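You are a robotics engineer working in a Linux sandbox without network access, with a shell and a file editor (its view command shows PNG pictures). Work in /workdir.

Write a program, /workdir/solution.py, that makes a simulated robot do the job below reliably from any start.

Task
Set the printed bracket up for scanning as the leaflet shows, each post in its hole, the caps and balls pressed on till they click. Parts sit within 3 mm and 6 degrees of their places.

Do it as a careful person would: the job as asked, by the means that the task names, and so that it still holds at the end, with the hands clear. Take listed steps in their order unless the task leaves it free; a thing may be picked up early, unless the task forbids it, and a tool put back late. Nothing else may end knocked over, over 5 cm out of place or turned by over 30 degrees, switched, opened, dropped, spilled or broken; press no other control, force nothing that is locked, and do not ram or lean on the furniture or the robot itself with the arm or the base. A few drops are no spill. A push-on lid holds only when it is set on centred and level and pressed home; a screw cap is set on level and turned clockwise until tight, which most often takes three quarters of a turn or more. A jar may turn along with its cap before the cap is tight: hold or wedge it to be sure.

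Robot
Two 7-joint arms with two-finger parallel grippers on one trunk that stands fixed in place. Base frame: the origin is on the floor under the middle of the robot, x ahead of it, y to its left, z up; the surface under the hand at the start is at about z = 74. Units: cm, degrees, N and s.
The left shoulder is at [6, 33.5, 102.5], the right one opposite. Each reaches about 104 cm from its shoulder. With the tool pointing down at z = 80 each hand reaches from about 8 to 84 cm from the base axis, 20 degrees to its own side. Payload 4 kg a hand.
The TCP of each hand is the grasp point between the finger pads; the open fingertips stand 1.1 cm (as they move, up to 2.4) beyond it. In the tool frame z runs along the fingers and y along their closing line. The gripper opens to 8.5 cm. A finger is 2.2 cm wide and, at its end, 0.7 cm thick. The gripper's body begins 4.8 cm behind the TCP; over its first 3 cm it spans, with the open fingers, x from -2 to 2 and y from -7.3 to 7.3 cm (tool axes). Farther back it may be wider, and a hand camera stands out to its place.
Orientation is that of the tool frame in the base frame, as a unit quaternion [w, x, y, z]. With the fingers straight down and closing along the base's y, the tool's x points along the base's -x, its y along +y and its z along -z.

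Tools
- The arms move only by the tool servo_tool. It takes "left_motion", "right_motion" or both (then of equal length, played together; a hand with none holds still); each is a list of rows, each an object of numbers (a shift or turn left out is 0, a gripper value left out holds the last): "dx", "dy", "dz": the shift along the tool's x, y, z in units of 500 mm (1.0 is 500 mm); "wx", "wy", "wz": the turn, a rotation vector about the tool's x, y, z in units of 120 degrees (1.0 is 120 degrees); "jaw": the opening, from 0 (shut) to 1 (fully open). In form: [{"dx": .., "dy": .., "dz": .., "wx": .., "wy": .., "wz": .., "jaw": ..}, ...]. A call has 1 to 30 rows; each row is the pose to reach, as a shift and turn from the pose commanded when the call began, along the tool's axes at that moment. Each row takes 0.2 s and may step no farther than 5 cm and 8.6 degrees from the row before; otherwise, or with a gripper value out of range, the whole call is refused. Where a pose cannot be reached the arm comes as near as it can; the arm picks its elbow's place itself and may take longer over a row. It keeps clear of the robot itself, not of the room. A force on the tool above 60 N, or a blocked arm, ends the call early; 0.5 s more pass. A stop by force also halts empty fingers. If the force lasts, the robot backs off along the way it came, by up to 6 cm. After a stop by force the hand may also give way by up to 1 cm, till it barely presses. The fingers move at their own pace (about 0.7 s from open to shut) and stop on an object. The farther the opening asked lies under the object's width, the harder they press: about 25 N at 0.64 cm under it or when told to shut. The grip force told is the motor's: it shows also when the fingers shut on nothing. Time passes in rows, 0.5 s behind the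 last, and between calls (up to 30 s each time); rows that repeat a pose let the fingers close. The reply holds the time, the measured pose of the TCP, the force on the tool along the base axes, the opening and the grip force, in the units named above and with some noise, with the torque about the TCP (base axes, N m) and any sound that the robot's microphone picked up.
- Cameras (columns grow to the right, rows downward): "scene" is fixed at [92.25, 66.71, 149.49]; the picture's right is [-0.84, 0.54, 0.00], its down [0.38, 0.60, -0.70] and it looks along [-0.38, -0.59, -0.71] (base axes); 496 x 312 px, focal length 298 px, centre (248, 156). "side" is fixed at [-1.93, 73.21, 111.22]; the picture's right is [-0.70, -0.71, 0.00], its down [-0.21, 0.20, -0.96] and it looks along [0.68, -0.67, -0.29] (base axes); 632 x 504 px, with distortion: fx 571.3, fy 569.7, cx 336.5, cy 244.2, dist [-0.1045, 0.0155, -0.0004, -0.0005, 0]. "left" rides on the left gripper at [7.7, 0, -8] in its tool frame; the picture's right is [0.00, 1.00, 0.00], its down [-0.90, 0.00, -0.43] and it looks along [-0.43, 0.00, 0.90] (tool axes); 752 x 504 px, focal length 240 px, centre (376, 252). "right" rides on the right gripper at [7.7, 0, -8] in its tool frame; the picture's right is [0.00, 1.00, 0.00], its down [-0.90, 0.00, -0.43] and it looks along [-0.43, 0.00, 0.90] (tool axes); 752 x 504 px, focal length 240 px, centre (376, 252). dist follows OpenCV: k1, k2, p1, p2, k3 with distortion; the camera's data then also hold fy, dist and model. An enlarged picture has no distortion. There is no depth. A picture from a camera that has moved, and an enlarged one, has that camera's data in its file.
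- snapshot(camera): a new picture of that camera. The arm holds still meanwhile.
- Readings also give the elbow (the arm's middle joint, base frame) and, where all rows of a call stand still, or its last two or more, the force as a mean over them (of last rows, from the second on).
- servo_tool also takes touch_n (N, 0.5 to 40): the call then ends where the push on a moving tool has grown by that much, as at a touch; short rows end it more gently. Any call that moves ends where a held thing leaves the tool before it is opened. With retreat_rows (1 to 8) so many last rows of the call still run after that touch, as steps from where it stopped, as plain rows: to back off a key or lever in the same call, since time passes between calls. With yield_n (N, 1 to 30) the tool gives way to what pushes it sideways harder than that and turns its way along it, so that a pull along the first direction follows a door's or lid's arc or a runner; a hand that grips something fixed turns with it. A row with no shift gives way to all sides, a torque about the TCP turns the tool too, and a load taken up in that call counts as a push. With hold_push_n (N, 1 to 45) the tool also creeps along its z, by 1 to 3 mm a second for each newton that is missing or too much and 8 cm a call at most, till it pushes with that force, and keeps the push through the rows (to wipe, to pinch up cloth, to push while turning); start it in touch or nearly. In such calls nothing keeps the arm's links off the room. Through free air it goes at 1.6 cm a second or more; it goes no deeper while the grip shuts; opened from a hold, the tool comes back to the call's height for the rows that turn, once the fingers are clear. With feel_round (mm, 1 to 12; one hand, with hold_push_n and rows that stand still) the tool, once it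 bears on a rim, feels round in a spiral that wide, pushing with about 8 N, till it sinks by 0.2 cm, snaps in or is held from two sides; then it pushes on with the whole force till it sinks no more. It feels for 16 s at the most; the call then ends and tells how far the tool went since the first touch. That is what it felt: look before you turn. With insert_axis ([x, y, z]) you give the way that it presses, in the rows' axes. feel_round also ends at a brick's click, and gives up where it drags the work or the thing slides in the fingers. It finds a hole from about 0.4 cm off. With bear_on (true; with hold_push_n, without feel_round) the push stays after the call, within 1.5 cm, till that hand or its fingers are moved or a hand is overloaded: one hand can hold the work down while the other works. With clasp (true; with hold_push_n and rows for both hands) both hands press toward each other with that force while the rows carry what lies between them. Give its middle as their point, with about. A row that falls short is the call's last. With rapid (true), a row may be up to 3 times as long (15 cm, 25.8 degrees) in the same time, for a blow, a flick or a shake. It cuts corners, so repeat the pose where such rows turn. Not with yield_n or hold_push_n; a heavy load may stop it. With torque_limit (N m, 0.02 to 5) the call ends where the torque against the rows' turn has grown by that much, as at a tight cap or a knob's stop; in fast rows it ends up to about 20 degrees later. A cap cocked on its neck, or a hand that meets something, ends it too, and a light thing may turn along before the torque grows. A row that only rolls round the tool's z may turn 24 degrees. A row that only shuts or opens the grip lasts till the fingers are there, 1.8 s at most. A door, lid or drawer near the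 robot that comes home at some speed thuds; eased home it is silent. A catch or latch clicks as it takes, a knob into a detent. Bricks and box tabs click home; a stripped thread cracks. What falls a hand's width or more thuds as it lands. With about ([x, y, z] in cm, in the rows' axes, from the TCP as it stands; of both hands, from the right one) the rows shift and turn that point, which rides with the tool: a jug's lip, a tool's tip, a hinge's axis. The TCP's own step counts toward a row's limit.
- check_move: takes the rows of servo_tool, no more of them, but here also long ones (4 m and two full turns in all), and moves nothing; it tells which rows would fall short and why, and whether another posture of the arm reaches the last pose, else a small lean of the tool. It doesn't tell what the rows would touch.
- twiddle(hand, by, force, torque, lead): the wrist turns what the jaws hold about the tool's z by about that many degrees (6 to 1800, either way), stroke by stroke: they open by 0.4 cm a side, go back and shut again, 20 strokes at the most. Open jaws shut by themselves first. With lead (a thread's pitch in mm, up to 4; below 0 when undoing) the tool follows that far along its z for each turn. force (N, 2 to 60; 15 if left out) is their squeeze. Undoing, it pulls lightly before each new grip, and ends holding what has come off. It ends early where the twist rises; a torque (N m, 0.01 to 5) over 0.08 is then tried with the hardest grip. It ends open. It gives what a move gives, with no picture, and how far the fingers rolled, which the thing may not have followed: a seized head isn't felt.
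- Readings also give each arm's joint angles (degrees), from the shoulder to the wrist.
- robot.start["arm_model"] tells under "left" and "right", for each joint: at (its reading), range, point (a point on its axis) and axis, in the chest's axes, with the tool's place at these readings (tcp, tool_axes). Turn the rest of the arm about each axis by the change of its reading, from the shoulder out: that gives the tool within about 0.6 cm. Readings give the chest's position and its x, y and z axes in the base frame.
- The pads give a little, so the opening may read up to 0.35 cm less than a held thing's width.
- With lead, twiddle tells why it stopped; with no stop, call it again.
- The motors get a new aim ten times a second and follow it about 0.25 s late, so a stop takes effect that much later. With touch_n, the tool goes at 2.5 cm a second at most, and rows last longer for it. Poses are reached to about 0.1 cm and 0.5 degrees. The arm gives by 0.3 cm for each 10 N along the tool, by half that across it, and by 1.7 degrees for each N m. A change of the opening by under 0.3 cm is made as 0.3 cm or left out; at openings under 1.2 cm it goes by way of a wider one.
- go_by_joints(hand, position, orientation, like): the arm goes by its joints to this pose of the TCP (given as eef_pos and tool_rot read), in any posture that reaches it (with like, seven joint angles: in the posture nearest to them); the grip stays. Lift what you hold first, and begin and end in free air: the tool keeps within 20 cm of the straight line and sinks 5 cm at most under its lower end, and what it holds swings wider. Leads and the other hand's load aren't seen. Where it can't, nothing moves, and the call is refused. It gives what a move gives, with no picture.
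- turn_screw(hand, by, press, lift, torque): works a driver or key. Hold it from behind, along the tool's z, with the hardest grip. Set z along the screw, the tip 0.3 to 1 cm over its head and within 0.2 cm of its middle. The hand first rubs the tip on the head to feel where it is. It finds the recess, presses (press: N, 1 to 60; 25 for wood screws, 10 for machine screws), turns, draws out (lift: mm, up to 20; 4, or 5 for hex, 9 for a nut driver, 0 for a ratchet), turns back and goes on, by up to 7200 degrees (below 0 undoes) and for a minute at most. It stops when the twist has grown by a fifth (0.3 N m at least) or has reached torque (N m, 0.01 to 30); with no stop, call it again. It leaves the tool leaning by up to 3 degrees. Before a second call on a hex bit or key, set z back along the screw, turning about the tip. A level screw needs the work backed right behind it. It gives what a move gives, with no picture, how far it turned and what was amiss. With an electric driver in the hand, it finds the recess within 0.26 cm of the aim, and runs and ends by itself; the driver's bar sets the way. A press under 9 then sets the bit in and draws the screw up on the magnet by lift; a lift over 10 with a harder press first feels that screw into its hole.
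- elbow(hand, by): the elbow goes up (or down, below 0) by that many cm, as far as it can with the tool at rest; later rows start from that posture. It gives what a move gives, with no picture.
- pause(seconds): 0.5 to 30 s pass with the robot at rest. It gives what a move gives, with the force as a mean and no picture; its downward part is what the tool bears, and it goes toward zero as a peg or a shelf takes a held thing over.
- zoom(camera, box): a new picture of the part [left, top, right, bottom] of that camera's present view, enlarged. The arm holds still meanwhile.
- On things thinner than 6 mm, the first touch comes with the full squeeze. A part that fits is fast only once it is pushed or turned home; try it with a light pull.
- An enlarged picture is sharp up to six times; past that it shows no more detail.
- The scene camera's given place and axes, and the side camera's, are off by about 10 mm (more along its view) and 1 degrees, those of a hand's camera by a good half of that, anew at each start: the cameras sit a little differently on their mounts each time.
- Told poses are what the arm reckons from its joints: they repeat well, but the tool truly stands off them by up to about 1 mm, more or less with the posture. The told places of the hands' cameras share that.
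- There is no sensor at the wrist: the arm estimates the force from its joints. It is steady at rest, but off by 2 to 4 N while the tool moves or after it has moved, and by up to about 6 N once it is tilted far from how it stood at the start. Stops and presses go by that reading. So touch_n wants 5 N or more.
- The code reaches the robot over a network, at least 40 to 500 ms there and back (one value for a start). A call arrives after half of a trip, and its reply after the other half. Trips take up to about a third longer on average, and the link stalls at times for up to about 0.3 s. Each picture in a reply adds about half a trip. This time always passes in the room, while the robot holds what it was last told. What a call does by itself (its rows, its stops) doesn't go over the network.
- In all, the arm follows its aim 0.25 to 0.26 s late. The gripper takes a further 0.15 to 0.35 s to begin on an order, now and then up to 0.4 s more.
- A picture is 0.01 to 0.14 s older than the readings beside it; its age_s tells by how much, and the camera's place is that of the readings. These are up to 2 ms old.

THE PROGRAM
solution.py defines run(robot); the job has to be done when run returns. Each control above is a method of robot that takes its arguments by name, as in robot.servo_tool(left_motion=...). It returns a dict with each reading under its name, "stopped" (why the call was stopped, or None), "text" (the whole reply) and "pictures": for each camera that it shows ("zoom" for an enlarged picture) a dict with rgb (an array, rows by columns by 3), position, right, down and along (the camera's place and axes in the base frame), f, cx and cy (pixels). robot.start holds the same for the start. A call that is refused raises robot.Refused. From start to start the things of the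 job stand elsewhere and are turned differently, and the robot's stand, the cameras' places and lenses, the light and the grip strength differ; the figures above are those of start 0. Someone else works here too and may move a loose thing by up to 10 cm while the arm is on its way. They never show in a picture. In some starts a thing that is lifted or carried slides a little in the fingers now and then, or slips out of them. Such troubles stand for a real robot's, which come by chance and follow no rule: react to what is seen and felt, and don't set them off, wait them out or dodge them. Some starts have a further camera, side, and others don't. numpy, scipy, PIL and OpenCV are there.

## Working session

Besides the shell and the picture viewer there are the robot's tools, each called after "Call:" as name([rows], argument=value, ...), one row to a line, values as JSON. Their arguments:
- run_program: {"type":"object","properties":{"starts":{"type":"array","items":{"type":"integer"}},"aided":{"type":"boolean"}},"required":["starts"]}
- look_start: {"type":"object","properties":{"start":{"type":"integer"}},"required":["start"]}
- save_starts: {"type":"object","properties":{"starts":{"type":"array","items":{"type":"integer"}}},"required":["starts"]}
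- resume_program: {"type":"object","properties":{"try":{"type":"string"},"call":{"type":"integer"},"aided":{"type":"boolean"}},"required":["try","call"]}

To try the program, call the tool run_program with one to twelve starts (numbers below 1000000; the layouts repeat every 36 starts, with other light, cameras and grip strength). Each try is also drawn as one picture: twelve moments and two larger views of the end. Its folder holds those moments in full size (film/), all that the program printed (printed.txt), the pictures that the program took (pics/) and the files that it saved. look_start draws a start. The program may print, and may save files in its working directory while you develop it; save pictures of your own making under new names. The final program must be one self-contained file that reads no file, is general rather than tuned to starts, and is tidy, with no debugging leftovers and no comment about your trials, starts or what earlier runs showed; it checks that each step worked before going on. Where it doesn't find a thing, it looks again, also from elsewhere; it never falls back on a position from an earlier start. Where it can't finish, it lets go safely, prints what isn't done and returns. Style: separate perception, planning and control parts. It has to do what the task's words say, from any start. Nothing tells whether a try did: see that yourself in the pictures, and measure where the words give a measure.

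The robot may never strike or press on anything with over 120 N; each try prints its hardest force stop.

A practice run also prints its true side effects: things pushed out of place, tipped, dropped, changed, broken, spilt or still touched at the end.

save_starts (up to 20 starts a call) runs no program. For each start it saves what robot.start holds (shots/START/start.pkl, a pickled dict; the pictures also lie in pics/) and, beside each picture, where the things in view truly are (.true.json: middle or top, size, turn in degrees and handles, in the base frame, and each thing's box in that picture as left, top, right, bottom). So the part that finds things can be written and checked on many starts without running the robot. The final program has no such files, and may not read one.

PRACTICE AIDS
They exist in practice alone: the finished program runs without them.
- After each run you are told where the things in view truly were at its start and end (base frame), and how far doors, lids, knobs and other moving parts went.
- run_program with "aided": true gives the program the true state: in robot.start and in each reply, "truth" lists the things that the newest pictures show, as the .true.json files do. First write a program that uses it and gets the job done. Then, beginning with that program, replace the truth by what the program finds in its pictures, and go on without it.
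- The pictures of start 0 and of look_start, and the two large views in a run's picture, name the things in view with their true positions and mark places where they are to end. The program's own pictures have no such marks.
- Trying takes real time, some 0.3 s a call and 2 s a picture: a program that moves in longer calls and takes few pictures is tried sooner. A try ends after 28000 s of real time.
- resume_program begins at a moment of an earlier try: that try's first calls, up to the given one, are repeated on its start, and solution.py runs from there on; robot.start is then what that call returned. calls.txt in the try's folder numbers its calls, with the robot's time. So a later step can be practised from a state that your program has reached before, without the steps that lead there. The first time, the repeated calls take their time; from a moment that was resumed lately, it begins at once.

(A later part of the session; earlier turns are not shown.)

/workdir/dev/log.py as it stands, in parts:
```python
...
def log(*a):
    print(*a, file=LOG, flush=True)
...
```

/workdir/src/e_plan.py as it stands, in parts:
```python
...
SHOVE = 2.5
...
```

```bash
cd /workdir && cat > ev.sh <<'E'
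#!/bin/bash
# ev.sh run [from-pattern]
grep -E "DROP|PRINT (Set|FAIL)|STUDY|SHOVE|LOST|BY JOINTS" runs/$1/log.txt | grep -v purpose | sed 's/PRINT Setback: //; s/np.float64//g; s/array//g; s/  */ /g; s/\[ /[/g; s/stopped in row.*//; s/\([0-9]\.[0-9]\)[0-9]/\1/g' | cut -c1-110 | tr '\n' ';' ; echo
E
chmod +x ev.sh; for s in 15 16 17 18 19 20; do echo "== $s"; ./ev.sh 017_start$s | sed 's/\(DROP [a-z ]*\) [0-9.]* \[[^]]*\]/\n\1/g'; done
```

```text
== 15
 BY JOINTS left [61.9 8.1 98. ] [23.5 45.5 -1. 50. 0.8 84.6 155.7]; 
DROP rest post; STUDY rest post [47.7 23.1 76.1 ] 0 -> [(([47.7, 23.0, 76.1]), 0)] 0.8; STUDY rest post [46.9 39.6 76.1 ] 0 -> [(([46.9, 39.5, 76.1]), 0)] 0.9; BY JOINTS left [57.8 21.2 98. ] [10.5 33.3 -3.6 72.9 2. 73.9 165.8]; STUDY rest post [62.8 21.2 75.1 ] 90 -> [(([62.8, 21.2, 75.0]), 90)] 0.9; 
DROP rest post; STUDY rest post [55.8 10.8 78.2] 0 -> [(([55.8, 10.9, 78.1]), 0)] 0.9; LOST [63.3, 21.3, 79.9] 4.2 None ; LOST [38.5, -0.3, 79.9] 4.2 None ; LOST [38.4, -0.2, 78.5] 4.2 None ; LOST [38.5, -0.2, 77.0] 4.2 ; 
DROP rest post;there is no way to take a rest post.;there is no way to take a rest post.; STUDY rest post [63.2 6.2 77.1] 90 -> [(([63.2, 6.3, 77.1]), 90)] 0.8; LOST [63.3, 5.6, 81.8] 4.2 None ; LOST [37.7, -0.2, 79.9] 4.2 None ; LOST [37.7, -0.1, 78.5] 4.2 None ; LOST [37.7, -0.1, 77.0] 4.2 ; 
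DROP clamp post; BY JOINTS left [67.7 37.9 98. ] [-4.1 46.7 1.6 47.6 -1.2 85.7 -174.9]; STUDY clamp post [78.7 38.1 76.5 ] 0 -> [(([78.7 , 38.0, 76.5]), 0)] 0.9; 
DROP clamp post; BY JOINTS right [38. -52. 102.] [-30.9 10.6 0.3 99.6 -0.2 69.9 76.3]; STUDY clamp post [56.2 0.6 76.9] 90 -> [(([55.1, -1.6, 75.2]), 74)] 0.9; SHOVE [55.1 -1.6 75.2] None;there is no way to take a clamp post.; SHOVE [55.1 -1.6 75.2] None;there is no way to take a clamp post.; STUDY clamp post [55.1 -1.6 75.2] 74 -> [(([55.3, -1.6, 74.9]), 69)] 0.3; SHOVE [55.3 -1.6 74.9] None;there is no way to take a clamp post.; SHOVE [55.3 -1.6 74.9] None;there is no way to take a clamp post.; STUDY clamp post [55.3 -1.6 74.9] 69 -> [(([55.3, -1.6, 75.0]), 68)] 0.3; SHOVE [55.3 -1.6 75.0] None;there is no way to take a clamp post.; SHOVE [55.3 -1.6 75.0] None;there is no way to take a clamp post.; STUDY clamp post [55.3 -1.6 75.0] 68 -> [(([55.2, -1.4, 75.8]), 87)] 0.3; SHOVE [55.2 -1.4 75.8] ('right', ([57.3, -2.3, 78.7]), ([54.2, -2.3, 78.7]));there is no way to take a clamp post.;PRINT FAILED 4 clamp post;
== 16
 
DROP rest post; STUDY rest post [79.8 0.3 76.1 ] 0 -> [(([79.9 , 0.3, 76.0]), 0)] 0.9; STUDY rest post [70.4 7.5 76.1 ] 0 -> [(([70.4, 7.5, 76.0]), 0)] 0.9; STUDY rest post [65.6 12.6 75.1 ] 90 -> [(([65.6, 12.6, 75.0]), 90)] 0.8; 
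DROP rest post; STUDY rest post [57.6 2.4 78.1] 0 -> [(([57.6, 2.3, 78.1]), 0)] 0.9; 
DROP rest post; STUDY rest post [43.7 -25.2 75.1 ] 90 -> [(([43.7, -24.9, 75.1]), 90)] 0.8; 
DROP clamp post; STUDY clamp post [49.4 11.2 76.9] 90 -> [(([49.3, 11.3 , 76.9 ]), 90)] 0.9;the clamp post is not between the fingers.; STUDY clamp post [41. -17.8 74.9] 90 -> [(([40.9, -18.0, 74.9]), 90)] 0.9; 
DROP clamp post; 
DROP bracket; STUDY bracket [46.6 17.7 74.8 ] 0 -> [(([46.6, 17.7, 74.7]), 0)] 0.9; 
DROP strap; STUDY strap [53.0 -0.9 76.5] 0 -> [(([52.9, -0.8, 76.4]), 0)] 0.9; 
DROP cap; STUDY cap [73.9 2.3 74.8 ] 0 -> [(([74.0, 2.3 , 74.7]), 0)] 0.9; STUDY cap [46.8 14.9 74.8 ] 0 -> [(([46.8 , 14.7, 74.7]), 180)] 0.6; 
DROP cap; STUDY cap [38.8 12.6 75.1] 90 -> [(([38.9, 12.7, 75.1]), 90)] 0.6; SHOVE [38.9 12.7 75.1] ('right', ([36.5, 11.9, 78.1]), ([38.7, 14.1, 78.1]));there is no way to take a cap.;there is no way to take a cap.; STUDY cap [39.9 12.9 74.8 ] 0 -> [(([39.7, 13.2, 75.0]), 90)] 0.8; 
DROP target drum; STUDY target drum [53.8 4.8 77.5] 90 -> [(([53.9, 4.7, 77.4]), 90)] 0.5; 
DROP short stem; STUDY short stem [44. -8.6 74.8] 97 -> [(([44.0, -8.5, 74.8]), 97)] 0.9;the short stem is not in the fingers.; BY JOINTS left [42.0 -17.0 83.8] [38.3 66.2 0.6 44.8 -34. 89. -56.4];the short stem does not show in the fingers.; 
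DROP long stem; STUDY long stem [53.2 8.0 76.8] 93 -> [(([52.2, 8.8, 76.8]), 93)] 0.6; SHOVE [52.2 8.8 76.8] ('left', ([57.4, 5.1 , 80.0]), ([54.4, 5.9 , 80.0]));there is no way to take a long stem.;there is no way to take a long stem.; STUDY long stem [50.8 9.3 76.8] 93 -> [(([50.8, 9.3, 76.8 ]), 93)] 0.7; SHOVE [50.8 9.3 76.8 ] None;there is no way to take a long stem.; SHOVE [50.8 9.3 76.8 ] None;there is no way to take a long stem.; STUDY long stem [50.8 9.3 76.8 ] 93 -> [(([50.8, 9.3, 76.7]), 93)] 0.6; SHOVE [50.8 9.3 76.7] None;there is no way to take a long stem.; SHOVE [50.8 9.3 76.7] None;there is no way to take a long stem.; STUDY long stem [50.8 9.3 76.7] 93 -> [(([50.8, 9.3, 76.8]), 93)] 0.6; SHOVE [50.8 9.3 76.8] None;there is no way to take a long stem.;PRINT FAILED 11 long stem; SHOVE [50.8 9.3 76.8] None;there is no way to take a long stem.; STUDY long stem [50.8 9.3 76.8] 93 -> [(([50.8, 9.3, 76.7]), 93)] 0.6; SHOVE [50.8 9.3 76.7] None;there is no way to take a long stem.; SHOVE [50.8 9.3 76.7] None;there is no way to take a long stem.; STUDY long stem [50.8 9.3 76.7] 93 -> [(([50.8, 9.3, 76.8]), 93)] 0.6; SHOVE [50.8 9.3 76.8] None;there is no way to take a long stem.; SHOVE [50.8 9.3 76.8] None;there is no way to take a long stem.; STUDY long stem [50.8 9.3 76.8] 93 -> [(([50.8, 9.3, 76.8]), 93)] 0.6; SHOVE [50.8 9.3 76.8] None;there is no way to take a long stem.; SHOVE [50.8 9.3 76.8] None;there is no way to take a long stem.; STUDY long stem [50.8 9.3 76.8] 93 -> [(([50.8, 9.3, 76.8]), 93)] 0.6; SHOVE [50.8 9.3 76.8] None;there is no way to take a long stem.;PRINT FAILED 12 long stem; 
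DROP ball; STUDY ball [73.7 -45.3 75.4 ] 76 -> [(([73.7, -45.3, 75.3]), 76)] 0.8; STUDY ball [62.4 -13.1 75.4 ] 76 -> [(([62.8, -13.5, 75.3]), 76)] 0.8; STUDY ball [53.5 -7.3 75.4 ] 76 -> [(([53.6 , -7.3 , 75.4]), 76)] 0.8;
== 17
 
DROP rest post; STUDY rest post [66.1 9.3 77.1] 90 -> [(([66.0, 9.4, 77.1]), 90)] 0.8; 
DROP rest post; STUDY rest post [65.7 -2.9 77.1] 90 -> [(([65.6, -2.9, 77.1 ]), 90)] 0.8; 
DROP rest post; STUDY rest post [62.9 -2.0 78.2 ] 0 -> [(([63.1, -1.6, 77.0]), 90)] 0.9; LOST [63.6, -1.9, 81.6] 4.2 None ; LOST [50.4, -9.2, 79.7] 4.2 None ; LOST [50.3, -9.2, 78.1] 4.2 None ; LOST [50.4, -9.2, 76.6] 4.2 ;the rest post did not go into its seat.;the rest post did not go into its seat.;the rest post cannot be put in place as it is held.;the rest post cannot be put in place as it is held.; STUDY rest post [50.0 -9.0 75.1 ] 90 -> [(([49.8, -9.0, 75.1]), 90)] 0.8; BY JOINTS left [49.9 -9.0 83.8] [49.4 49.7 1.5 69.7 10.5 59.1 97.7];the rest post is not between the fingers.; 
DROP clamp post; BY JOINTS left [46.0 38.4 98. ] [-6.6 16.7 1.8 99.2 -0.5 64. -171.6]; STUDY clamp post [51.0 38.4 76.5 ] 0 -> [(([51.0, 38.4, 76.5]), 0)] 0.8;there is no way to take a clamp post.; STUDY clamp post [69.9 23.9 74.8] 90 -> [(([69.7 , 24.2 , 75.3]), 71)] 0.9; 
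DROP clamp post; 
DROP bracket; STUDY bracket [64.8 9.3 76.8] 0 -> [(([64.8, 9.3, 76.8]), 0)] 0.9; 
DROP strap; STUDY strap [53.5 1.5 74.5 ] 0 -> [(([53.5, 1.5, 74.5 ]), 0)] 0.9; 
DROP cap; STUDY cap [68.1 7.9 76.8] 0 -> [(([68.0, 7.9, 76.8]), 0)] 0.7; 
DROP cap;there is no way to take a cap.;there is no way to take a cap.; BY JOINTS right [60.9 -5.8 98. ] [25.8 45.2 -0.8 50.7 0.5 83.8 153.3]; STUDY cap [69.1 -4.2 77.1] 90 -> [(([66.7, -1.3, 81.8]), 69)] 0.4; 
DROP target drum; STUDY target drum [72.9 -8.9 77.5] 90 -> [(([72.9, -8.8, 77.5]), 90)] 0.6;the target drum is not between the fingers.; 
DROP short stem; STUDY short stem [61.6 -8.2 78.9] 0 -> [(([61.6 , -8.1, 78.9]), 0)] 0.8; 
DROP long stem; STUDY long stem [69.1 -7.9 76.8] 93 -> [(([69.0, -8.0, 76.8]), 93)] 0.7; 
DROP long stem; BY JOINTS left [63.9 33.2 98. ] [5.9 40.1 13.1 60.9 -8.3 79.9 -174.4]; STUDY long stem [68.9 33.2 74.8] 93 -> [] 0.7;the long stem is not between the fingers.; 
DROP ball; STUDY ball [63.2 -6.1 77.4] 76 -> [(([63.1, -6. , 77.2]), 101)] 0.6; SHOVE [63.1 -6. 77.2] ('right', ([62.4, -3.5, 80.4 ]), ([63.2, -6.5, 80.4 ]));there is no way to take a ball.;there is no way to take a ball.; STUDY ball [64. -7.8 77.4] 76 -> [(([63.9, -7.8, 77.2]), 146)] 0.4; SHOVE [63.9 -7.8 77.2] ('left', ([63.3, -5.9 , 81.1 ]), ([63.3, -9. , 81.1 ]));there is no way to take a ball.;there is no way to take a ball.; STUDY ball [64.8 -10.8 77.4] 76 -> [(([64.8, -10.8, 77.1]), 84)] 0.6; LOST [65.0, -11.0, 81.9] 3.6 None ; LOST [44.2, 0.8, 79.8] 3.6 None ; LOST [44.4, 0.8, 78.4] 3.6 None ; LOST [44.3, 0.8, 76.9] 3.6 ; 
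DROP ball; STUDY ball [78.8 -37.6 75.4] 76 -> [(([78.8, -37.6, 75.4]), 76)] 0.7; STUDY ball [54.4 -5.3 75.4 ] 76 -> [(([54.3, -5.1, 75.3]), 76)] 0.7; 
DROP ball; STUDY ball [60.9 5.6 77.4] 76 -> [(([61.1, 5.7, 77.4]), 76)] 0.8; LOST [60.6, 6.3, 81.7] 3.6 None ; LOST [45.4, 1.1, 86.9] 3.6 None ; LOST [44.4, 0.7, 79.9] 3.6 None ; LOST [44.3, 0.7, 78.4] 3.6 None ; LOST [44.4, 0.7, 76.9] 3.6 ;
== 18
 
DROP rest post; STUDY rest post [79.1 31.8 76.1 ] 0 -> [(([79.1, 31.8, 76.1 ]), 0)] 0.8; STUDY rest post [45.2 5.7 76.1 ] 0 -> [(([45.2 , 5.6, 76.1]), 0)] 0.8; STUDY rest post [72.7 20.3 75.1 ] 90 -> [(([72.6, 20.0, 75.1]), 90)] 0.8; 
DROP rest post; STUDY rest post [75.2 16.3 77.1 ] 90 -> [(([75.1, 16.3, 77.1]), 90)] 0.9; LOST [74.8, 15.3, 81.8] 0.0 ;the rest post is not in the fingers.;there is no way to take a rest post.; STUDY rest post [73.0 22. 75.1 ] 90 -> [(([73.0, 22.0, 75.0]), 90)] 0.9; STUDY rest post [87.6 12.8 75.0] 90 -> [(([87.5, 12.9, 75.1 ]), 90)] 0.9; LOST [72.9, 21.3, 79.6] 4.2 None ; LOST [40.6, -0.0, 79.7] 4.2 None ; LOST [40.7, -0.1, 78.2] 4.2 None ; LOST [40.7, -0.1, 76.7] 4.2 ; LOST [86.8, 12.8, 79.7] 4.2 None ; LOST [41.2, -0.1, 79.7] 4.2 None ; LOST [41.2, -0.0, 78.4] 4.2 None ; LOST [41.1, -0.0, 76.9] 4.2 ; 
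DROP rest post; STUDY rest post [83.1 -1.2 75.1 ] 90 -> [(([83.2 , -1.3, 75.0]), 90)] 0.9; BY JOINTS right [40.2 -2.5 83.7] [11.2 45.3 -4.4 102.6 -49.2 58.2 142. ]; 
DROP clamp post; STUDY clamp post [45.8 36.8 76.5 ] 0 -> [(([45.8, 36.8, 76.5]), 0)] 0.9; STUDY clamp post [66.5 25.5 74.9 ] 90 -> [(([66.6, 25.5, 74.8]), 90)] 0.9;the clamp post is not between the fingers.; BY JOINTS left [67.2 30.0 98. ] [-0.1 46.3 -7.4 48.9 5.5 85.5 174.3]; 
DROP clamp post;there is no way to take a clamp post.; STUDY clamp post [63.6 5.8 76.9] 90 -> [(([63.6, 5.8 , 76.9 ]), 90)] 0.9; LOST [64.2, 6.1, 81.2] 5.8 None ; LOST [50.2, 2.9, 83.4] 0.0 ;the clamp post is not in the fingers.; 
DROP bracket; STUDY bracket [56.8 12.4 74.8 ] 0 -> [(([57.0, 11.8, 76.1]), 15)] 0.9; 
DROP strap; STUDY strap [58.2 5.6 74.5 ] 0 -> [(([59.5, 7.1, 76.5 ]), 0)] 0.9; 
DROP cap; STUDY cap [84.6 34.5 74.8 ] 0 -> [(([84.6, 34.5 , 74.8 ]), 0)] 0.8; BY JOINTS left [64.4 24.3 98. ] [7.6 42.2 -1.6 56.5 1.2 81.5 170.8]; STUDY cap [69.4 24.3 74.8 ] 0 -> [(([69.5, 24.2, 74.7]), 180)] 0.7; 
DROP cap;there is no way to take a cap.;there is no way to take a cap.; STUDY cap [74.7 9.2 77.1] 90 -> [(([68.6, 5.4, 77.1]), 90)] 0.3; SHOVE [68.6 5.4 77.1] None;there is no way to take a cap.; SHOVE [68.6 5.4 77.1] None;there is no way to take a cap.; STUDY cap [68.6 5.4 77.1] 90 -> [] 0.2; 
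DROP target drum; STUDY target drum [69.1 -8.9 75.8] 180 -> [(([69.2, -8.9, 75.8]), 180)] 0.6; 
DROP short stem; STUDY short stem [56.4 2.1 74.8] 97 -> [(([56.3, 2.0, 74.8]), 97)] 0.8;the short stem is not in the fingers.;there is no way to take a short stem.; STUDY short stem [56.3 2.1 74.8] 97 -> [(([56.4, 2.1, 74.8]), 97)] 0.8;the short stem is not in the fingers.;there is no way to take a short stem.; STUDY short stem [56.3 2.1 74.8] 97 -> [(([56.4, 2.1, 74.8]), 97)] 0.8; SHOVE [56.4 2.1 74.8] ('left', ([55.6, -0.8, 78.0]), ([54.1, 1.8, 78.0]));there is no way to take a short stem.; LOST [47.8, 1.3, 79.8] 0.6 None ;the short stem is not in the fingers.; STUDY short stem [48.7 2.5 74.8] 97 -> [(([48.6, 2.5, 74.8]), 97)] 0.8; 
DROP long stem; STUDY long stem [67.3 -1.2 76.8] 93 -> [(([67.3, -1.4, 76.6]), 89)] 0.7; BY JOINTS right [56.1 -28.9 98. ] [0.1 29.9 -7.3 79.1 3.8 71.5 172.4];there is no way to take a long stem.; BY JOINTS right [47.5 -31.2 98. ] [-4.9 18.6 -9.7 97.1 3.6 64.5 174. ]; STUDY long stem [52.5 -31.2 74.8] 93 -> [(([56.0, -28.3, 80.0]), 0)] 0.5;there is no way to take a long stem.;there is no way to take a long stem.; STUDY long stem [65.3 -4.8 76.8] 93 -> [] 0.5; BY JOINTS right [56.1 -28.8 98. ] [0.4 29.7 -6.8 79.4 3.5 71.1 172.5];there is no way to take a long stem.;there is no way to take a long stem.; STUDY long stem [65.2 -4.9 76.8] 93 -> [] 0.5; BY JOINTS right [56.2 -28.8 98. ] [0.2 29.3 -7.1 80.2 3.6 70.2 172.4];the long stem does not stay where it was seen.;there is no way to take a long stem.; STUDY long stem [61.8 20.7 76.8] 93 -> [(([59.8, 23.7, 74.3]), 90)] 0.6; SHOVE [59.8 23.7 74.3] None;there is no way to take a long stem.;PRINT FAILED 12 long stem; 
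DROP ball; STUDY ball [60.8 0.6 77.4] 76 -> [(([61.0, 0.2, 77.1]), 81)] 0.7; LOST [61.1, -0.1, 81.8] 3.6 None ; LOST [47.3, -0.8, 80.1] 3.6 None ; LOST [47.3, -0.7, 78.5] 3.6 None ; LOST [47.3, -0.7, 76.8] 3.6 ; 
DROP ball; STUDY ball [82.8 -24.8 75.4 ] 76 -> [(([82.8, -24.7, 75.4 ]), 76)] 0.6;
== 19
 
DROP rest post; STUDY rest post [70.9 29.0 76.1 ] 0 -> [(([70.9, 29.0, 76.1]), 0)] 0.9; STUDY rest post [62.5 40.1 76.1 ] 0 -> [(([62.6 , 40.1, 76.1]), 0)] 0.9; STUDY rest post [55.5 13.5 75.1 ] 90 -> [(([55.5, 13.4, 75.1]), 90)] 0.8; 
DROP rest post; STUDY rest post [51.9 14.8 75.1 ] 90 -> [(([51.9, 14.7, 75.0]), 90)] 0.8; STUDY rest post [67.5 8.2 75.1 ] 90 -> [(([67.5, 8.2, 75.1 ]), 90)] 0.9; LOST [67.1, 8.3, 79.5] 4.1 None ; LOST [58.4, 12.2, 79.4] 4.1 None ; LOST [58.6, 12.2, 77.9] 4.1 None ; LOST [58.5, 12.2, 76.4] 4.1 ; 
DROP rest post; STUDY rest post [60.4 3.2 75.1 ] 90 -> [(([60.4 , 3.2, 75.0]), 91)] 0.9;the rest post is not between the fingers.;there is no way to take a rest post.; STUDY rest post [64.2 -2.5 75.1 ] 90 -> [(([64.1, -2.4, 75.1 ]), 90)] 0.8; LOST [63.8, -2.0, 79.5] 4.2 None ; LOST [58.5, 12.3, 79.5] 4.2 None ; LOST [58.5, 12.2, 78.0] 4.2 None ; LOST [58.6, 12.3, 76.5] 4.2 ; 
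DROP clamp post; STUDY clamp post [76. 23.8 76.5 ] 0 -> [(([75.9, 23.8, 76.5]), 0)] 0.9; STUDY clamp post [57.3 11.3 74.8] 90 -> [(([57.3, 11.3, 74.9]), 90)] 0.9; 
DROP clamp post; STUDY clamp post [62.4 6.4 74.8] 90 -> [(([62.4, 6.4, 74.8]), 90)] 0.9; 
DROP bracket; STUDY bracket [55.0 13.8 74.8 ] 0 -> [(([55.0, 13.8, 74.8]), 0)] 0.9; 
DROP strap;the strap is not in the fingers.;the strap is not between the fingers.;the strap is not between the fingers.;the strap is not between the fingers.;the strap is not in the fingers.;the strap is not in the fingers.; STUDY strap [55.3 3.1 74.5 ] 0 -> [(([55.9, 3.3, 76.5]), 79)] 0.9; SHOVE [55.9 3.3 76.5] ('right', ([51.9, 1.2, 79.9]), ([52.8 , 4.2, 79.9]));there is no way to take a strap.;PRINT FAILED 6 strap;
== 20
 BY JOINTS left [64.2 11.6 98. ] [19.2 47.2 -2.5 46.8 2. 86.1 159. ]; 
DROP rest post; STUDY rest post [68.0 16.7 78.0] 0 -> [(([68.0, 16.7, 78.1 ]), 0)] 0.8; 
DROP rest post; STUDY rest post [75.9 8.5 78.1] 0 -> [(([75.8, 8.4, 78.1]), 0)] 0.9; 
DROP rest post; BY JOINTS left [64.8 13.3 98. ] [18.1 46.9 -1.2 47.4 1. 85.7 160.9];the rest post is not between the fingers.; BY JOINTS right [67.6 -32.0 98. ] [-6.8 26.8 -11.4 93.6 12.2 29.6 169.1];no rest post is in sight.;no rest post is in sight.; BY JOINTS right [67.6 -32.0 98. ] [-6.3 26.7 -10.8 93.5 12.2 29.7 168.8];no rest post is in sight.;no rest post is in sight.; BY JOINTS right [67.6 -32.0 98. ] [-8.1 27. -13. 93.3 13.3 30. 168.6];no rest post is in sight.; BY JOINTS left [48. 14. 98.] [22.4 24. -2.5 88.5 1.1 67.5 154.6];no rest post is in sight.;PRINT FAILED 2 rest post;
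```

```bash
cd /workdir && ls && wc -l src/*.py dev/*.py && cat mk.sh
```

```text
arm0.py
base.py
c1.py
c2.py
col.py
dbg.py
dev
dims.py
e1.py
e2.py
e3.py
e4.py
ed.py
ev.sh
kin.py
lg.sh
lib.py
m1.py
m2.py
m3.py
m4.py
m5.py
mk.sh
mont.py
p1.py
p2.py
p3.py
p4.py
p5.py
pics
runs
shots
solution.py
src
src_014
start0
study.pkl
t.py
t1.py
t2.py
t3.py
tb2.py
tball.py
terr.py
tflip.py
thand.py
tplan.py
tplate.py
tpress.py
tref.py
truth.py
tseat.py
tstray.py
tstudy.py
tsurv.py
v
worlds.pkl
   102 src/a_geometry.py
   267 src/b_things.py
   248 src/c_view.py
   398 src/d_search.py
   428 src/e_plan.py
   161 src/f_control.py
   376 src/g_job.py
    42 dev/drop.py
     8 dev/full.py
    99 dev/log.py
     6 dev/part.py
     9 dev/survey.py
  2144 total
#!/bin/bash
# mk.sh [dev files...]
cd /workdir; cat src/*.py "$@" > solution.py; python -c "import ast;ast.parse(open('solution.py').read())"
```

```bash
cd /workdir && cat src/a_geometry.py src/b_things.py
```

```text
"""Set a printed bracket up on a hole plate for scanning, as its leaflet shows.

The file has five parts: geometry, the things of the job, perception, planning
and control; the job itself stands at the end. Lengths are in cm, angles in
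degrees, forces in N. A pose is a 4 x 4 matrix in the robot's base frame.
"""
from dataclasses import dataclass, field
from functools import cached_property, lru_cache
from itertools import product

import cv2
import numpy as np
from scipy.optimize import least_squares
from scipy.spatial import ConvexHull, KDTree
from scipy.spatial.transform import Rotation

# =============================================================================
# Geometry
# =============================================================================

X, Y, Z = np.eye(3)
DOWN = np.diag([-1.0, 1.0, -1.0])


def unit(v):
    return v / np.maximum(np.linalg.norm(v, axis=-1, keepdims=True), 1e-12)


def turn(axis, degrees):
    """Rotation matrix about an axis; an array of angles gives an array of matrices."""
    angle = np.radians(np.asarray(degrees, float))[..., None, None]
    x, y, z = unit(np.asarray(axis, float))
    k = np.array([[0, -z, y], [z, 0, -x], [-y, x, 0]])
    return np.eye(3) + np.sin(angle) * k + (1 - np.cos(angle)) * (k @ k)


def from_rotvec(degrees):
    return Rotation.from_rotvec(degrees, degrees=True).as_matrix()


def to_rotvec(matrix):
    return Rotation.from_matrix(matrix).as_rotvec(degrees=True)


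def pose(position=(0, 0, 0), rotation=np.eye(3)):
    position, rotation = np.asarray(position, float), np.asarray(rotation, float)
    out = np.zeros(np.broadcast_shapes(position.shape[:-1], rotation.shape[:-2]) + (4, 4))
    out[..., :3, :3], out[..., :3, 3], out[..., 3, 3] = rotation, position, 1
    return out


def nudge(six):
    """The small pose made of a shift and a rotation vector."""
    return pose(six[:3], from_rotvec(six[3:6]))


def inverse(frame):
    back = np.swapaxes(frame[..., :3, :3], -1, -2)
    return pose(-(back @ frame[..., :3, 3:])[..., 0], back)


def apply(frame, points):
    return np.asarray(points, float) @ frame[:3, :3].T + frame[:3, 3]


def lowest(frames, points):
    """The height of the lowest of the points, in one frame or in each of many."""
    return (frames[..., 2, :3] @ np.transpose(points)).min(-1) + frames[..., 2, 3]


def shifted(frame, shift):
    out = np.array(frame)
    out[..., :3, 3] += shift
    return out


def angle_between(a, b):
    return np.degrees(np.arccos(np.clip(np.sum(unit(a) * unit(b), axis=-1), -1, 1)))


def heading(v):
    return np.degrees(np.arctan2(v[..., 1], v[..., 0]))


def wrap(degrees):
    return (degrees + 180) % 360 - 180


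def swing(a, b):
    """The least rotation that takes direction a to direction b."""
    axis = np.cross(a, b)
    return turn(axis if np.linalg.norm(axis) > 1e-9 else np.cross(a, [0.3, 0.5, 0.8]), angle_between(a, b))


def tool_axes(yaw, pitch=0.0, roll=0.0):
    """Fingers down; at yaw 0 the camera is on the robot's side, and pitch lowers the camera."""
    return turn(Z, yaw) @ DOWN @ turn(Y, -np.asarray(pitch)) @ turn(X, roll)


def circle(radius, z=0.0, centre=(0, 0), count=32):
    a = np.linspace(0, 2 * np.pi, count, endpoint=False)
    return np.stack([centre[0] + radius * np.cos(a), centre[1] + radius * np.sin(a), np.full(count, z)], 1)


# =============================================================================
# The things of the job
# =============================================================================

TABLE_Z = 74.0
TABLE_SIZE = np.array([86.0, 140.0])
WITHIN_TABLE = np.array([(30.0, -58.0), (98.0, 58.0)])
PITCH = 4.2
RACK_PITCH = 4.6
PEG_LENGTH = 1.2
JAW_SPAN = 8.52
SIDES = {'left': 1, 'right': -1}


@dataclass(eq=False)
class Piece:
    """A convex piece of one material."""
    material: str
    corners: np.ndarray

    @cached_property
    def hull(self):
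        return ConvexHull(self.corners)

    @cached_property
    def planes(self):
        return np.unique(self.hull.equations.round(5), axis=0)


@dataclass(eq=False)
class Mark:
    """An outline on a level face; its material lies inside it, or outside if it is a hole."""
    material: str
    outline: np.ndarray
    hole: bool = False
    facing: int = 1   # -1 on the underside


@dataclass(eq=False)
class Kind:
    """A kind of thing. Its z axis is up as it stands in the fixture."""
    name: str
    material: str
    pieces: list
    marks: list = field(default_factory=list)
    heart: tuple = (0, 0, 0)   # a point amid its main material
    period: float = 0          # the turn about z after which it looks the same; 0 if it is round
    tilts: tuple = (0,)        # the tilts at which it can rest on a level top
    tipping: tuple = (0, 0)    # how far past the first two of these it may be let go and still fall back
    holes: tuple = ()          # the mouths of the holes that take pegs
    has_peg: bool = False
    width: float = 0.0         # between the fingers
    waist: tuple = (0, 0)      # the heights between which it is a cylinder of that width
    grips: tuple = ()          # the points that the middle of the pads should take
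    finger_floor: float = -9   # the fingertips stay above this height
    entry: float = 0.0         # how far it goes down from first meeting its seat
    clicks: bool = False

    @cached_property
    def corners(self):
        return np.concatenate([piece.corners for piece in self.pieces])

    @cached_property
    def radius(self):
        return np.linalg.norm(self.corners - self.heart, axis=1).max()

    @cached_property
    def length(self):
        return self.corners[:, 2].max()

    @cached_property
    def core(self):
        """Points a millimetre apart on the axis of its waist."""
        return np.reshape([(*self.heart[:2], z) for z in np.arange(*self.waist, 0.1)], (-1, 3))

    @cached_property
    def skin(self):
        """Points spread over the surface, for telling how near the hand comes."""
        step = np.clip(self.radius / 16, 0.35, 1.2)
        points = [self.corners]
        for piece in self.pieces:
            for a, b, c in piece.corners[piece.hull.simplices]:
                count = int(max(np.linalg.norm(b - a), np.linalg.norm(c - a), np.linalg.norm(c - b)) / step) + 1
                u, v = np.array(np.tril_indices(count + 1))[..., None] / count
                points.append(a + u * (b - a) + v * (c - b))
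        points = np.concatenate(points)
        return points[np.unique(np.round(points / step), axis=0, return_index=True)[1]]

    def resting(self, tilt):
        """Its frame as it rests at that tilt on the plane z = 0, with its heart over the origin."""
        frame = pose(rotation=turn(Y, tilt)) @ pose(-np.array(self.heart))
        return shifted(frame, -Z * lowest(frame, self.corners))

    def width_as_held(self, in_hand):
        """Its width between the fingers when it has this frame in the tool's."""
        return self.length if abs(in_hand[1, 2]) > 0.7 else self.width


@dataclass(eq=False)
class Thing:
    kind: Kind
    frame: np.ndarray
    astray: bool = False   # whether it has fallen somewhere and may be hard to get at

    @property
    def centre(self):
        return apply(self.frame, self.kind.heart)

    @property
    def tilt(self):
        return angle_between(self.frame[:3, 2], Z)

    @property
    def skin(self):
        return apply(self.frame, self.kind.skin)

    def turned(self, axis, degrees):
        """The same thing, turned about an axis through its heart."""
        return Thing(self.kind, pose(self.centre, turn(axis, degrees)) @ shifted(self.frame, -self.centre))

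    def end_for_end(self):
        return self.turned(self.frame[:3, 1], 180)


def lathe(material, *profile, centre=(0, 0)):
    return Piece(material, np.concatenate([circle(r, z, centre) for r, z in profile]))


def box(material, low, high):
    return Piece(material, np.array(np.meshgrid(*zip(low, high)), float).reshape(3, -1).T)


def lattice(columns, rows, pitch, z):
    return [((i - (columns - 1) / 2) * pitch, (j - (rows - 1) / 2) * pitch, z)
            for j in range(rows) for i in range(columns)]


def peg(material):
    return lathe(material, (0.4, 0), (0.5, 0.1), (0.5, PEG_LENGTH))


def stem(name, material, length, lying):
    top = length - 0.9
    return Kind(name, material,
                [peg('steel'), lathe(material, (1.0, 1.2), (1.0, 1.48)), lathe(material, (0.65, 1.48), (0.65, top)),
                 lathe('steel', (0.35, top), (0.35, length - 0.11), (0.25, length))],
                heart=(0, 0, max(2.9, top - 3)), tilts=(0, lying), has_peg=True, width=1.3, waist=(2, top),
                grips=[(0, 0, max(3.1, top - 3))], finger_floor=1.9, entry=PEG_LENGTH)


def rack(name, columns, rows):
    x, y = columns * RACK_PITCH / 2, rows * RACK_PITCH / 2
    holes = lattice(columns, rows, RACK_PITCH, 1.8)
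    return Kind(name, 'dark', [box('dark', (-x, -y, 0), (x, y, 1.8))],
                [Mark('any', circle(0.6, 1.8, hole), hole=True) for hole in holes],
                heart=(0, 0, 1.8), period=180, holes=holes)


HOLES = lattice(5, 4, PITCH, 0)
STRIPE = np.array([(-10, -8.9, 0), (10, -8.9, 0), (10, -8.1, 0), (-10, -8.1, 0)])
FEET = [(-PITCH, 0), (PITCH, 0), (0, 2 * PITCH)]
BOSS = (0, 0.7)

PLATE = Kind('hole plate', 'grey',
             [box('grey', (-11.2, -9.2, -0.05), (11.2, 9.2, 0)), box('any', (-11.2, -9.2, -2), (11.2, 9.2, -0.05))],
             [Mark('ring', circle(radius, 0, hole), hole=radius < 0.7) for hole in HOLES for radius in (0.86, 0.652)]
             + [Mark('amber', STRIPE)],
             period=360, holes=HOLES)
LEAFLET = Kind('leaflet', 'white', [Piece('white', box('white', (0, -21, 0), (0.2, 21, 30.9)).corners @ turn(Y, 30).T)],
               heart=(2.5, 0, 4.3), period=360)
WIDE_RACK = rack('wide rack', 3, 2)
LONG_RACK = rack('long rack', 4, 1)
REST_POST = Kind('rest post', 'blue',
                 [peg('steel'), lathe('blue', (1.1, 1.2), (1.1, 2.92), (1.01, 3.0)),
                  lathe('steel', (0.4, 3.0), (0.4, 4.0), (0.22, 4.2))],
                 heart=(0, 0, 2.1), tilts=(0, 90), has_peg=True, width=2.2, waist=(1.2, 2.9),
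                 grips=[(0, 0, 2.2)], finger_floor=1.55, entry=PEG_LENGTH)
CLAMP_POST = Kind('clamp post', 'amber',
                  [peg('amber'), lathe('amber', (0.895, 1.2), (0.895, 3.76), (0.86, 3.8)),
                   lathe('amber', (0.4, 3.8), (0.4, 5.73), (0.28, 5.85))],
                  heart=(0, 0, 2.5), tilts=(0, 90), has_peg=True, width=1.8, waist=(1.2, 3.8),
                  grips=[(0, 0, 2.7)], finger_floor=1.6, entry=PEG_LENGTH)
BRACKET = Kind('bracket', 'amber',
               [Piece('amber', np.concatenate([circle(1.15, z, end) for z in (0, 0.8) for end in (BOSS, foot)]))
                for foot in FEET] + [lathe('amber', (2.11, 0), (2.11, 0.8), centre=BOSS),
                                     lathe('amber', (2.0, 0.8), (2.0, 3.29), (1.89, 3.4), centre=BOSS)],
               [Mark('any', circle(0.46, 0.8, foot), hole=True) for foot in FEET],
               heart=(*BOSS, 0.8), period=360, width=4.0, waist=(1.0, 3.3),
               grips=[(*BOSS, 2.4)], finger_floor=1.3, entry=1.2)
STRAP = Kind('strap', 'red', [box('red', (-5.59, -1, 0), (5.59, 1, 1))],
             [Mark('any', circle(0.49, 1, (x, 0)), hole=True) for x in (-PITCH, PITCH)],
             heart=(0, 0, 0.5), period=180, width=2.0, grips=[(x, 0, 0.5) for x in (-4.2, -3.6, 0, 3.6, 4.2)], entry=2.1)
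CAP = Kind('cap', 'dark', [lathe('dark', (1.12, 0), (1.12, 1.34), (0.9, 1.58))],
           [Mark('ring', circle(0.47), hole=True, facing=-1)],
           heart=(0, 0, 0.8), tilts=(0, 90, 180), tipping=(35, 15), width=2.2, waist=(0, 1.35),
           grips=[(0, 0, 0.8)], finger_floor=0.3, entry=1.1, clicks=True)
DRUM = Kind('target drum', 'dark', [peg('steel'), lathe('dark', (1.5, 1.2), (1.5, 3.68), (1.38, 3.81))],
            [Mark('white', circle(0.9, 3.81)), Mark('white', circle(0.35, 3.81), hole=True)],
            heart=(0, 0, 2.0), tilts=(0, 90, 180), has_peg=True, width=3.0, waist=(1.2, 3.7),
            grips=[(0, 0, 2.6)], finger_floor=1.6, entry=PEG_LENGTH)
SHORT_STEM = stem('short stem', 'green', 5.1, 97)
LONG_STEM = stem('long stem', 'dark', 9.3, 93)
BALL = Kind('ball', 'white',
            [lathe('steel', (0.905, 0), (0.905, 0.94), (0.85, 1.0)),
             lathe('white', *[(1.406 * np.sin(a), 2.19 - 1.406 * np.cos(a)) for a in np.linspace(0.55, 3.1, 16)])],
            heart=(0, 0, 2.19), tilts=(76.4, 0), width=2.8, grips=[(0, 0, 2.19)], entry=0.9, clicks=True)


@dataclass(eq=False)
class Seat:
    """A part's place: the column and row of the holes under it, and its foot's height over the plate."""
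    kind: Kind
    column: float
    row: float
    height: float = -PEG_LENGTH

    def frame(self, plate):
        return plate.frame @ pose((self.column * PITCH, self.row * PITCH, self.height))


LEAFLET_STEPS = [
    [Seat(REST_POST, -1, -0.5), Seat(REST_POST, 1, -0.5), Seat(REST_POST, 0, 1.5)],
    [Seat(CLAMP_POST, -1, 0.5), Seat(CLAMP_POST, 1, 0.5)],
    [Seat(BRACKET, 0, -0.5, 1.8)],
    [Seat(STRAP, 0, 0.5, 2.6)],
    [Seat(CAP, -1, 0.5, 3.6), Seat(CAP, 1, 0.5, 3.6)],
    [Seat(DRUM, 2, 1.5)],
    [Seat(SHORT_STEM, -1, -1.5), Seat(LONG_STEM, 2, -0.5), Seat(LONG_STEM, -2, 1.5)],
    [Seat(BALL, -1, -1.5, 3.0), Seat(BALL, 2, -0.5, 7.2), Seat(BALL, -2, 1.5, 7.2)],
]
SEATS = [seat for step in LEAFLET_STEPS for seat in step]
SURROUNDINGS = (PLATE, LEAFLET, WIDE_RACK, LONG_RACK)
PARTS = (BRACKET, STRAP, REST_POST, SHORT_STEM, CLAMP_POST, LONG_STEM, DRUM, CAP, BALL)


def fingertip(opening):
    """How far the fingertips stand beyond the TCP."""
    return np.sqrt(5.715 ** 2 - (3.757 - (8.5 - opening) / 2) ** 2) - 3.29


def finger_boxes(opening):
    """The pads, their backs and the knuckles as (low, high) corners in the tool frame."""
    tip, y = fingertip(opening), opening / 2
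    one = np.array([[(-1.1, y, tip - 3.75), (1.1, y + 0.7, tip)],
                    [(-0.75, y + 0.7, tip - 3.75), (0.75, y + 1.3, tip - 0.6)],
                    [(-1.4, y, tip - 5.5), (1.4, y + 3.2, tip - 3.8)]])
    return np.concatenate([one, np.sort(one * [1, -1, 1], axis=1)])


BODY_BOXES = np.array([[(-2, -6.7, -8), (2, 6.7, -3)],          # linkage
                       [(-3, -4.3, -12), (3, 4.3, -4.8)],       # palm
                       [(-5.4, -2.5, -12), (-3, 2.5, -7.7)],    # cable block
                       [(3, -1.6, -11.2), (9.7, 1.6, -7.7)],    # camera
                       [(3, -5, -17), (8, 5, -13)],             # vision module
                       [(-4.5, -4.5, -36), (4.5, 4.5, -9.5)]])  # wrist


@lru_cache(maxsize=None)
def hand_in_view(opening):
    """The parts of the gripper that its own camera sees."""
    pieces = [box('dark', low, high) for low, high in finger_boxes(opening)]
    root = box('dark', (-2, 0.6, -9), (2, 5.5, -7)).corners
    links = [Piece('dark', np.concatenate([pieces[i].corners, root * [1, side, 1]]))
             for i, side in ((2, 1), (5, -1))]
    return Kind('hand', 'dark', pieces + links + [box('dark', (-3.7, -2, -12), (3.7, 2, -6))])
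```

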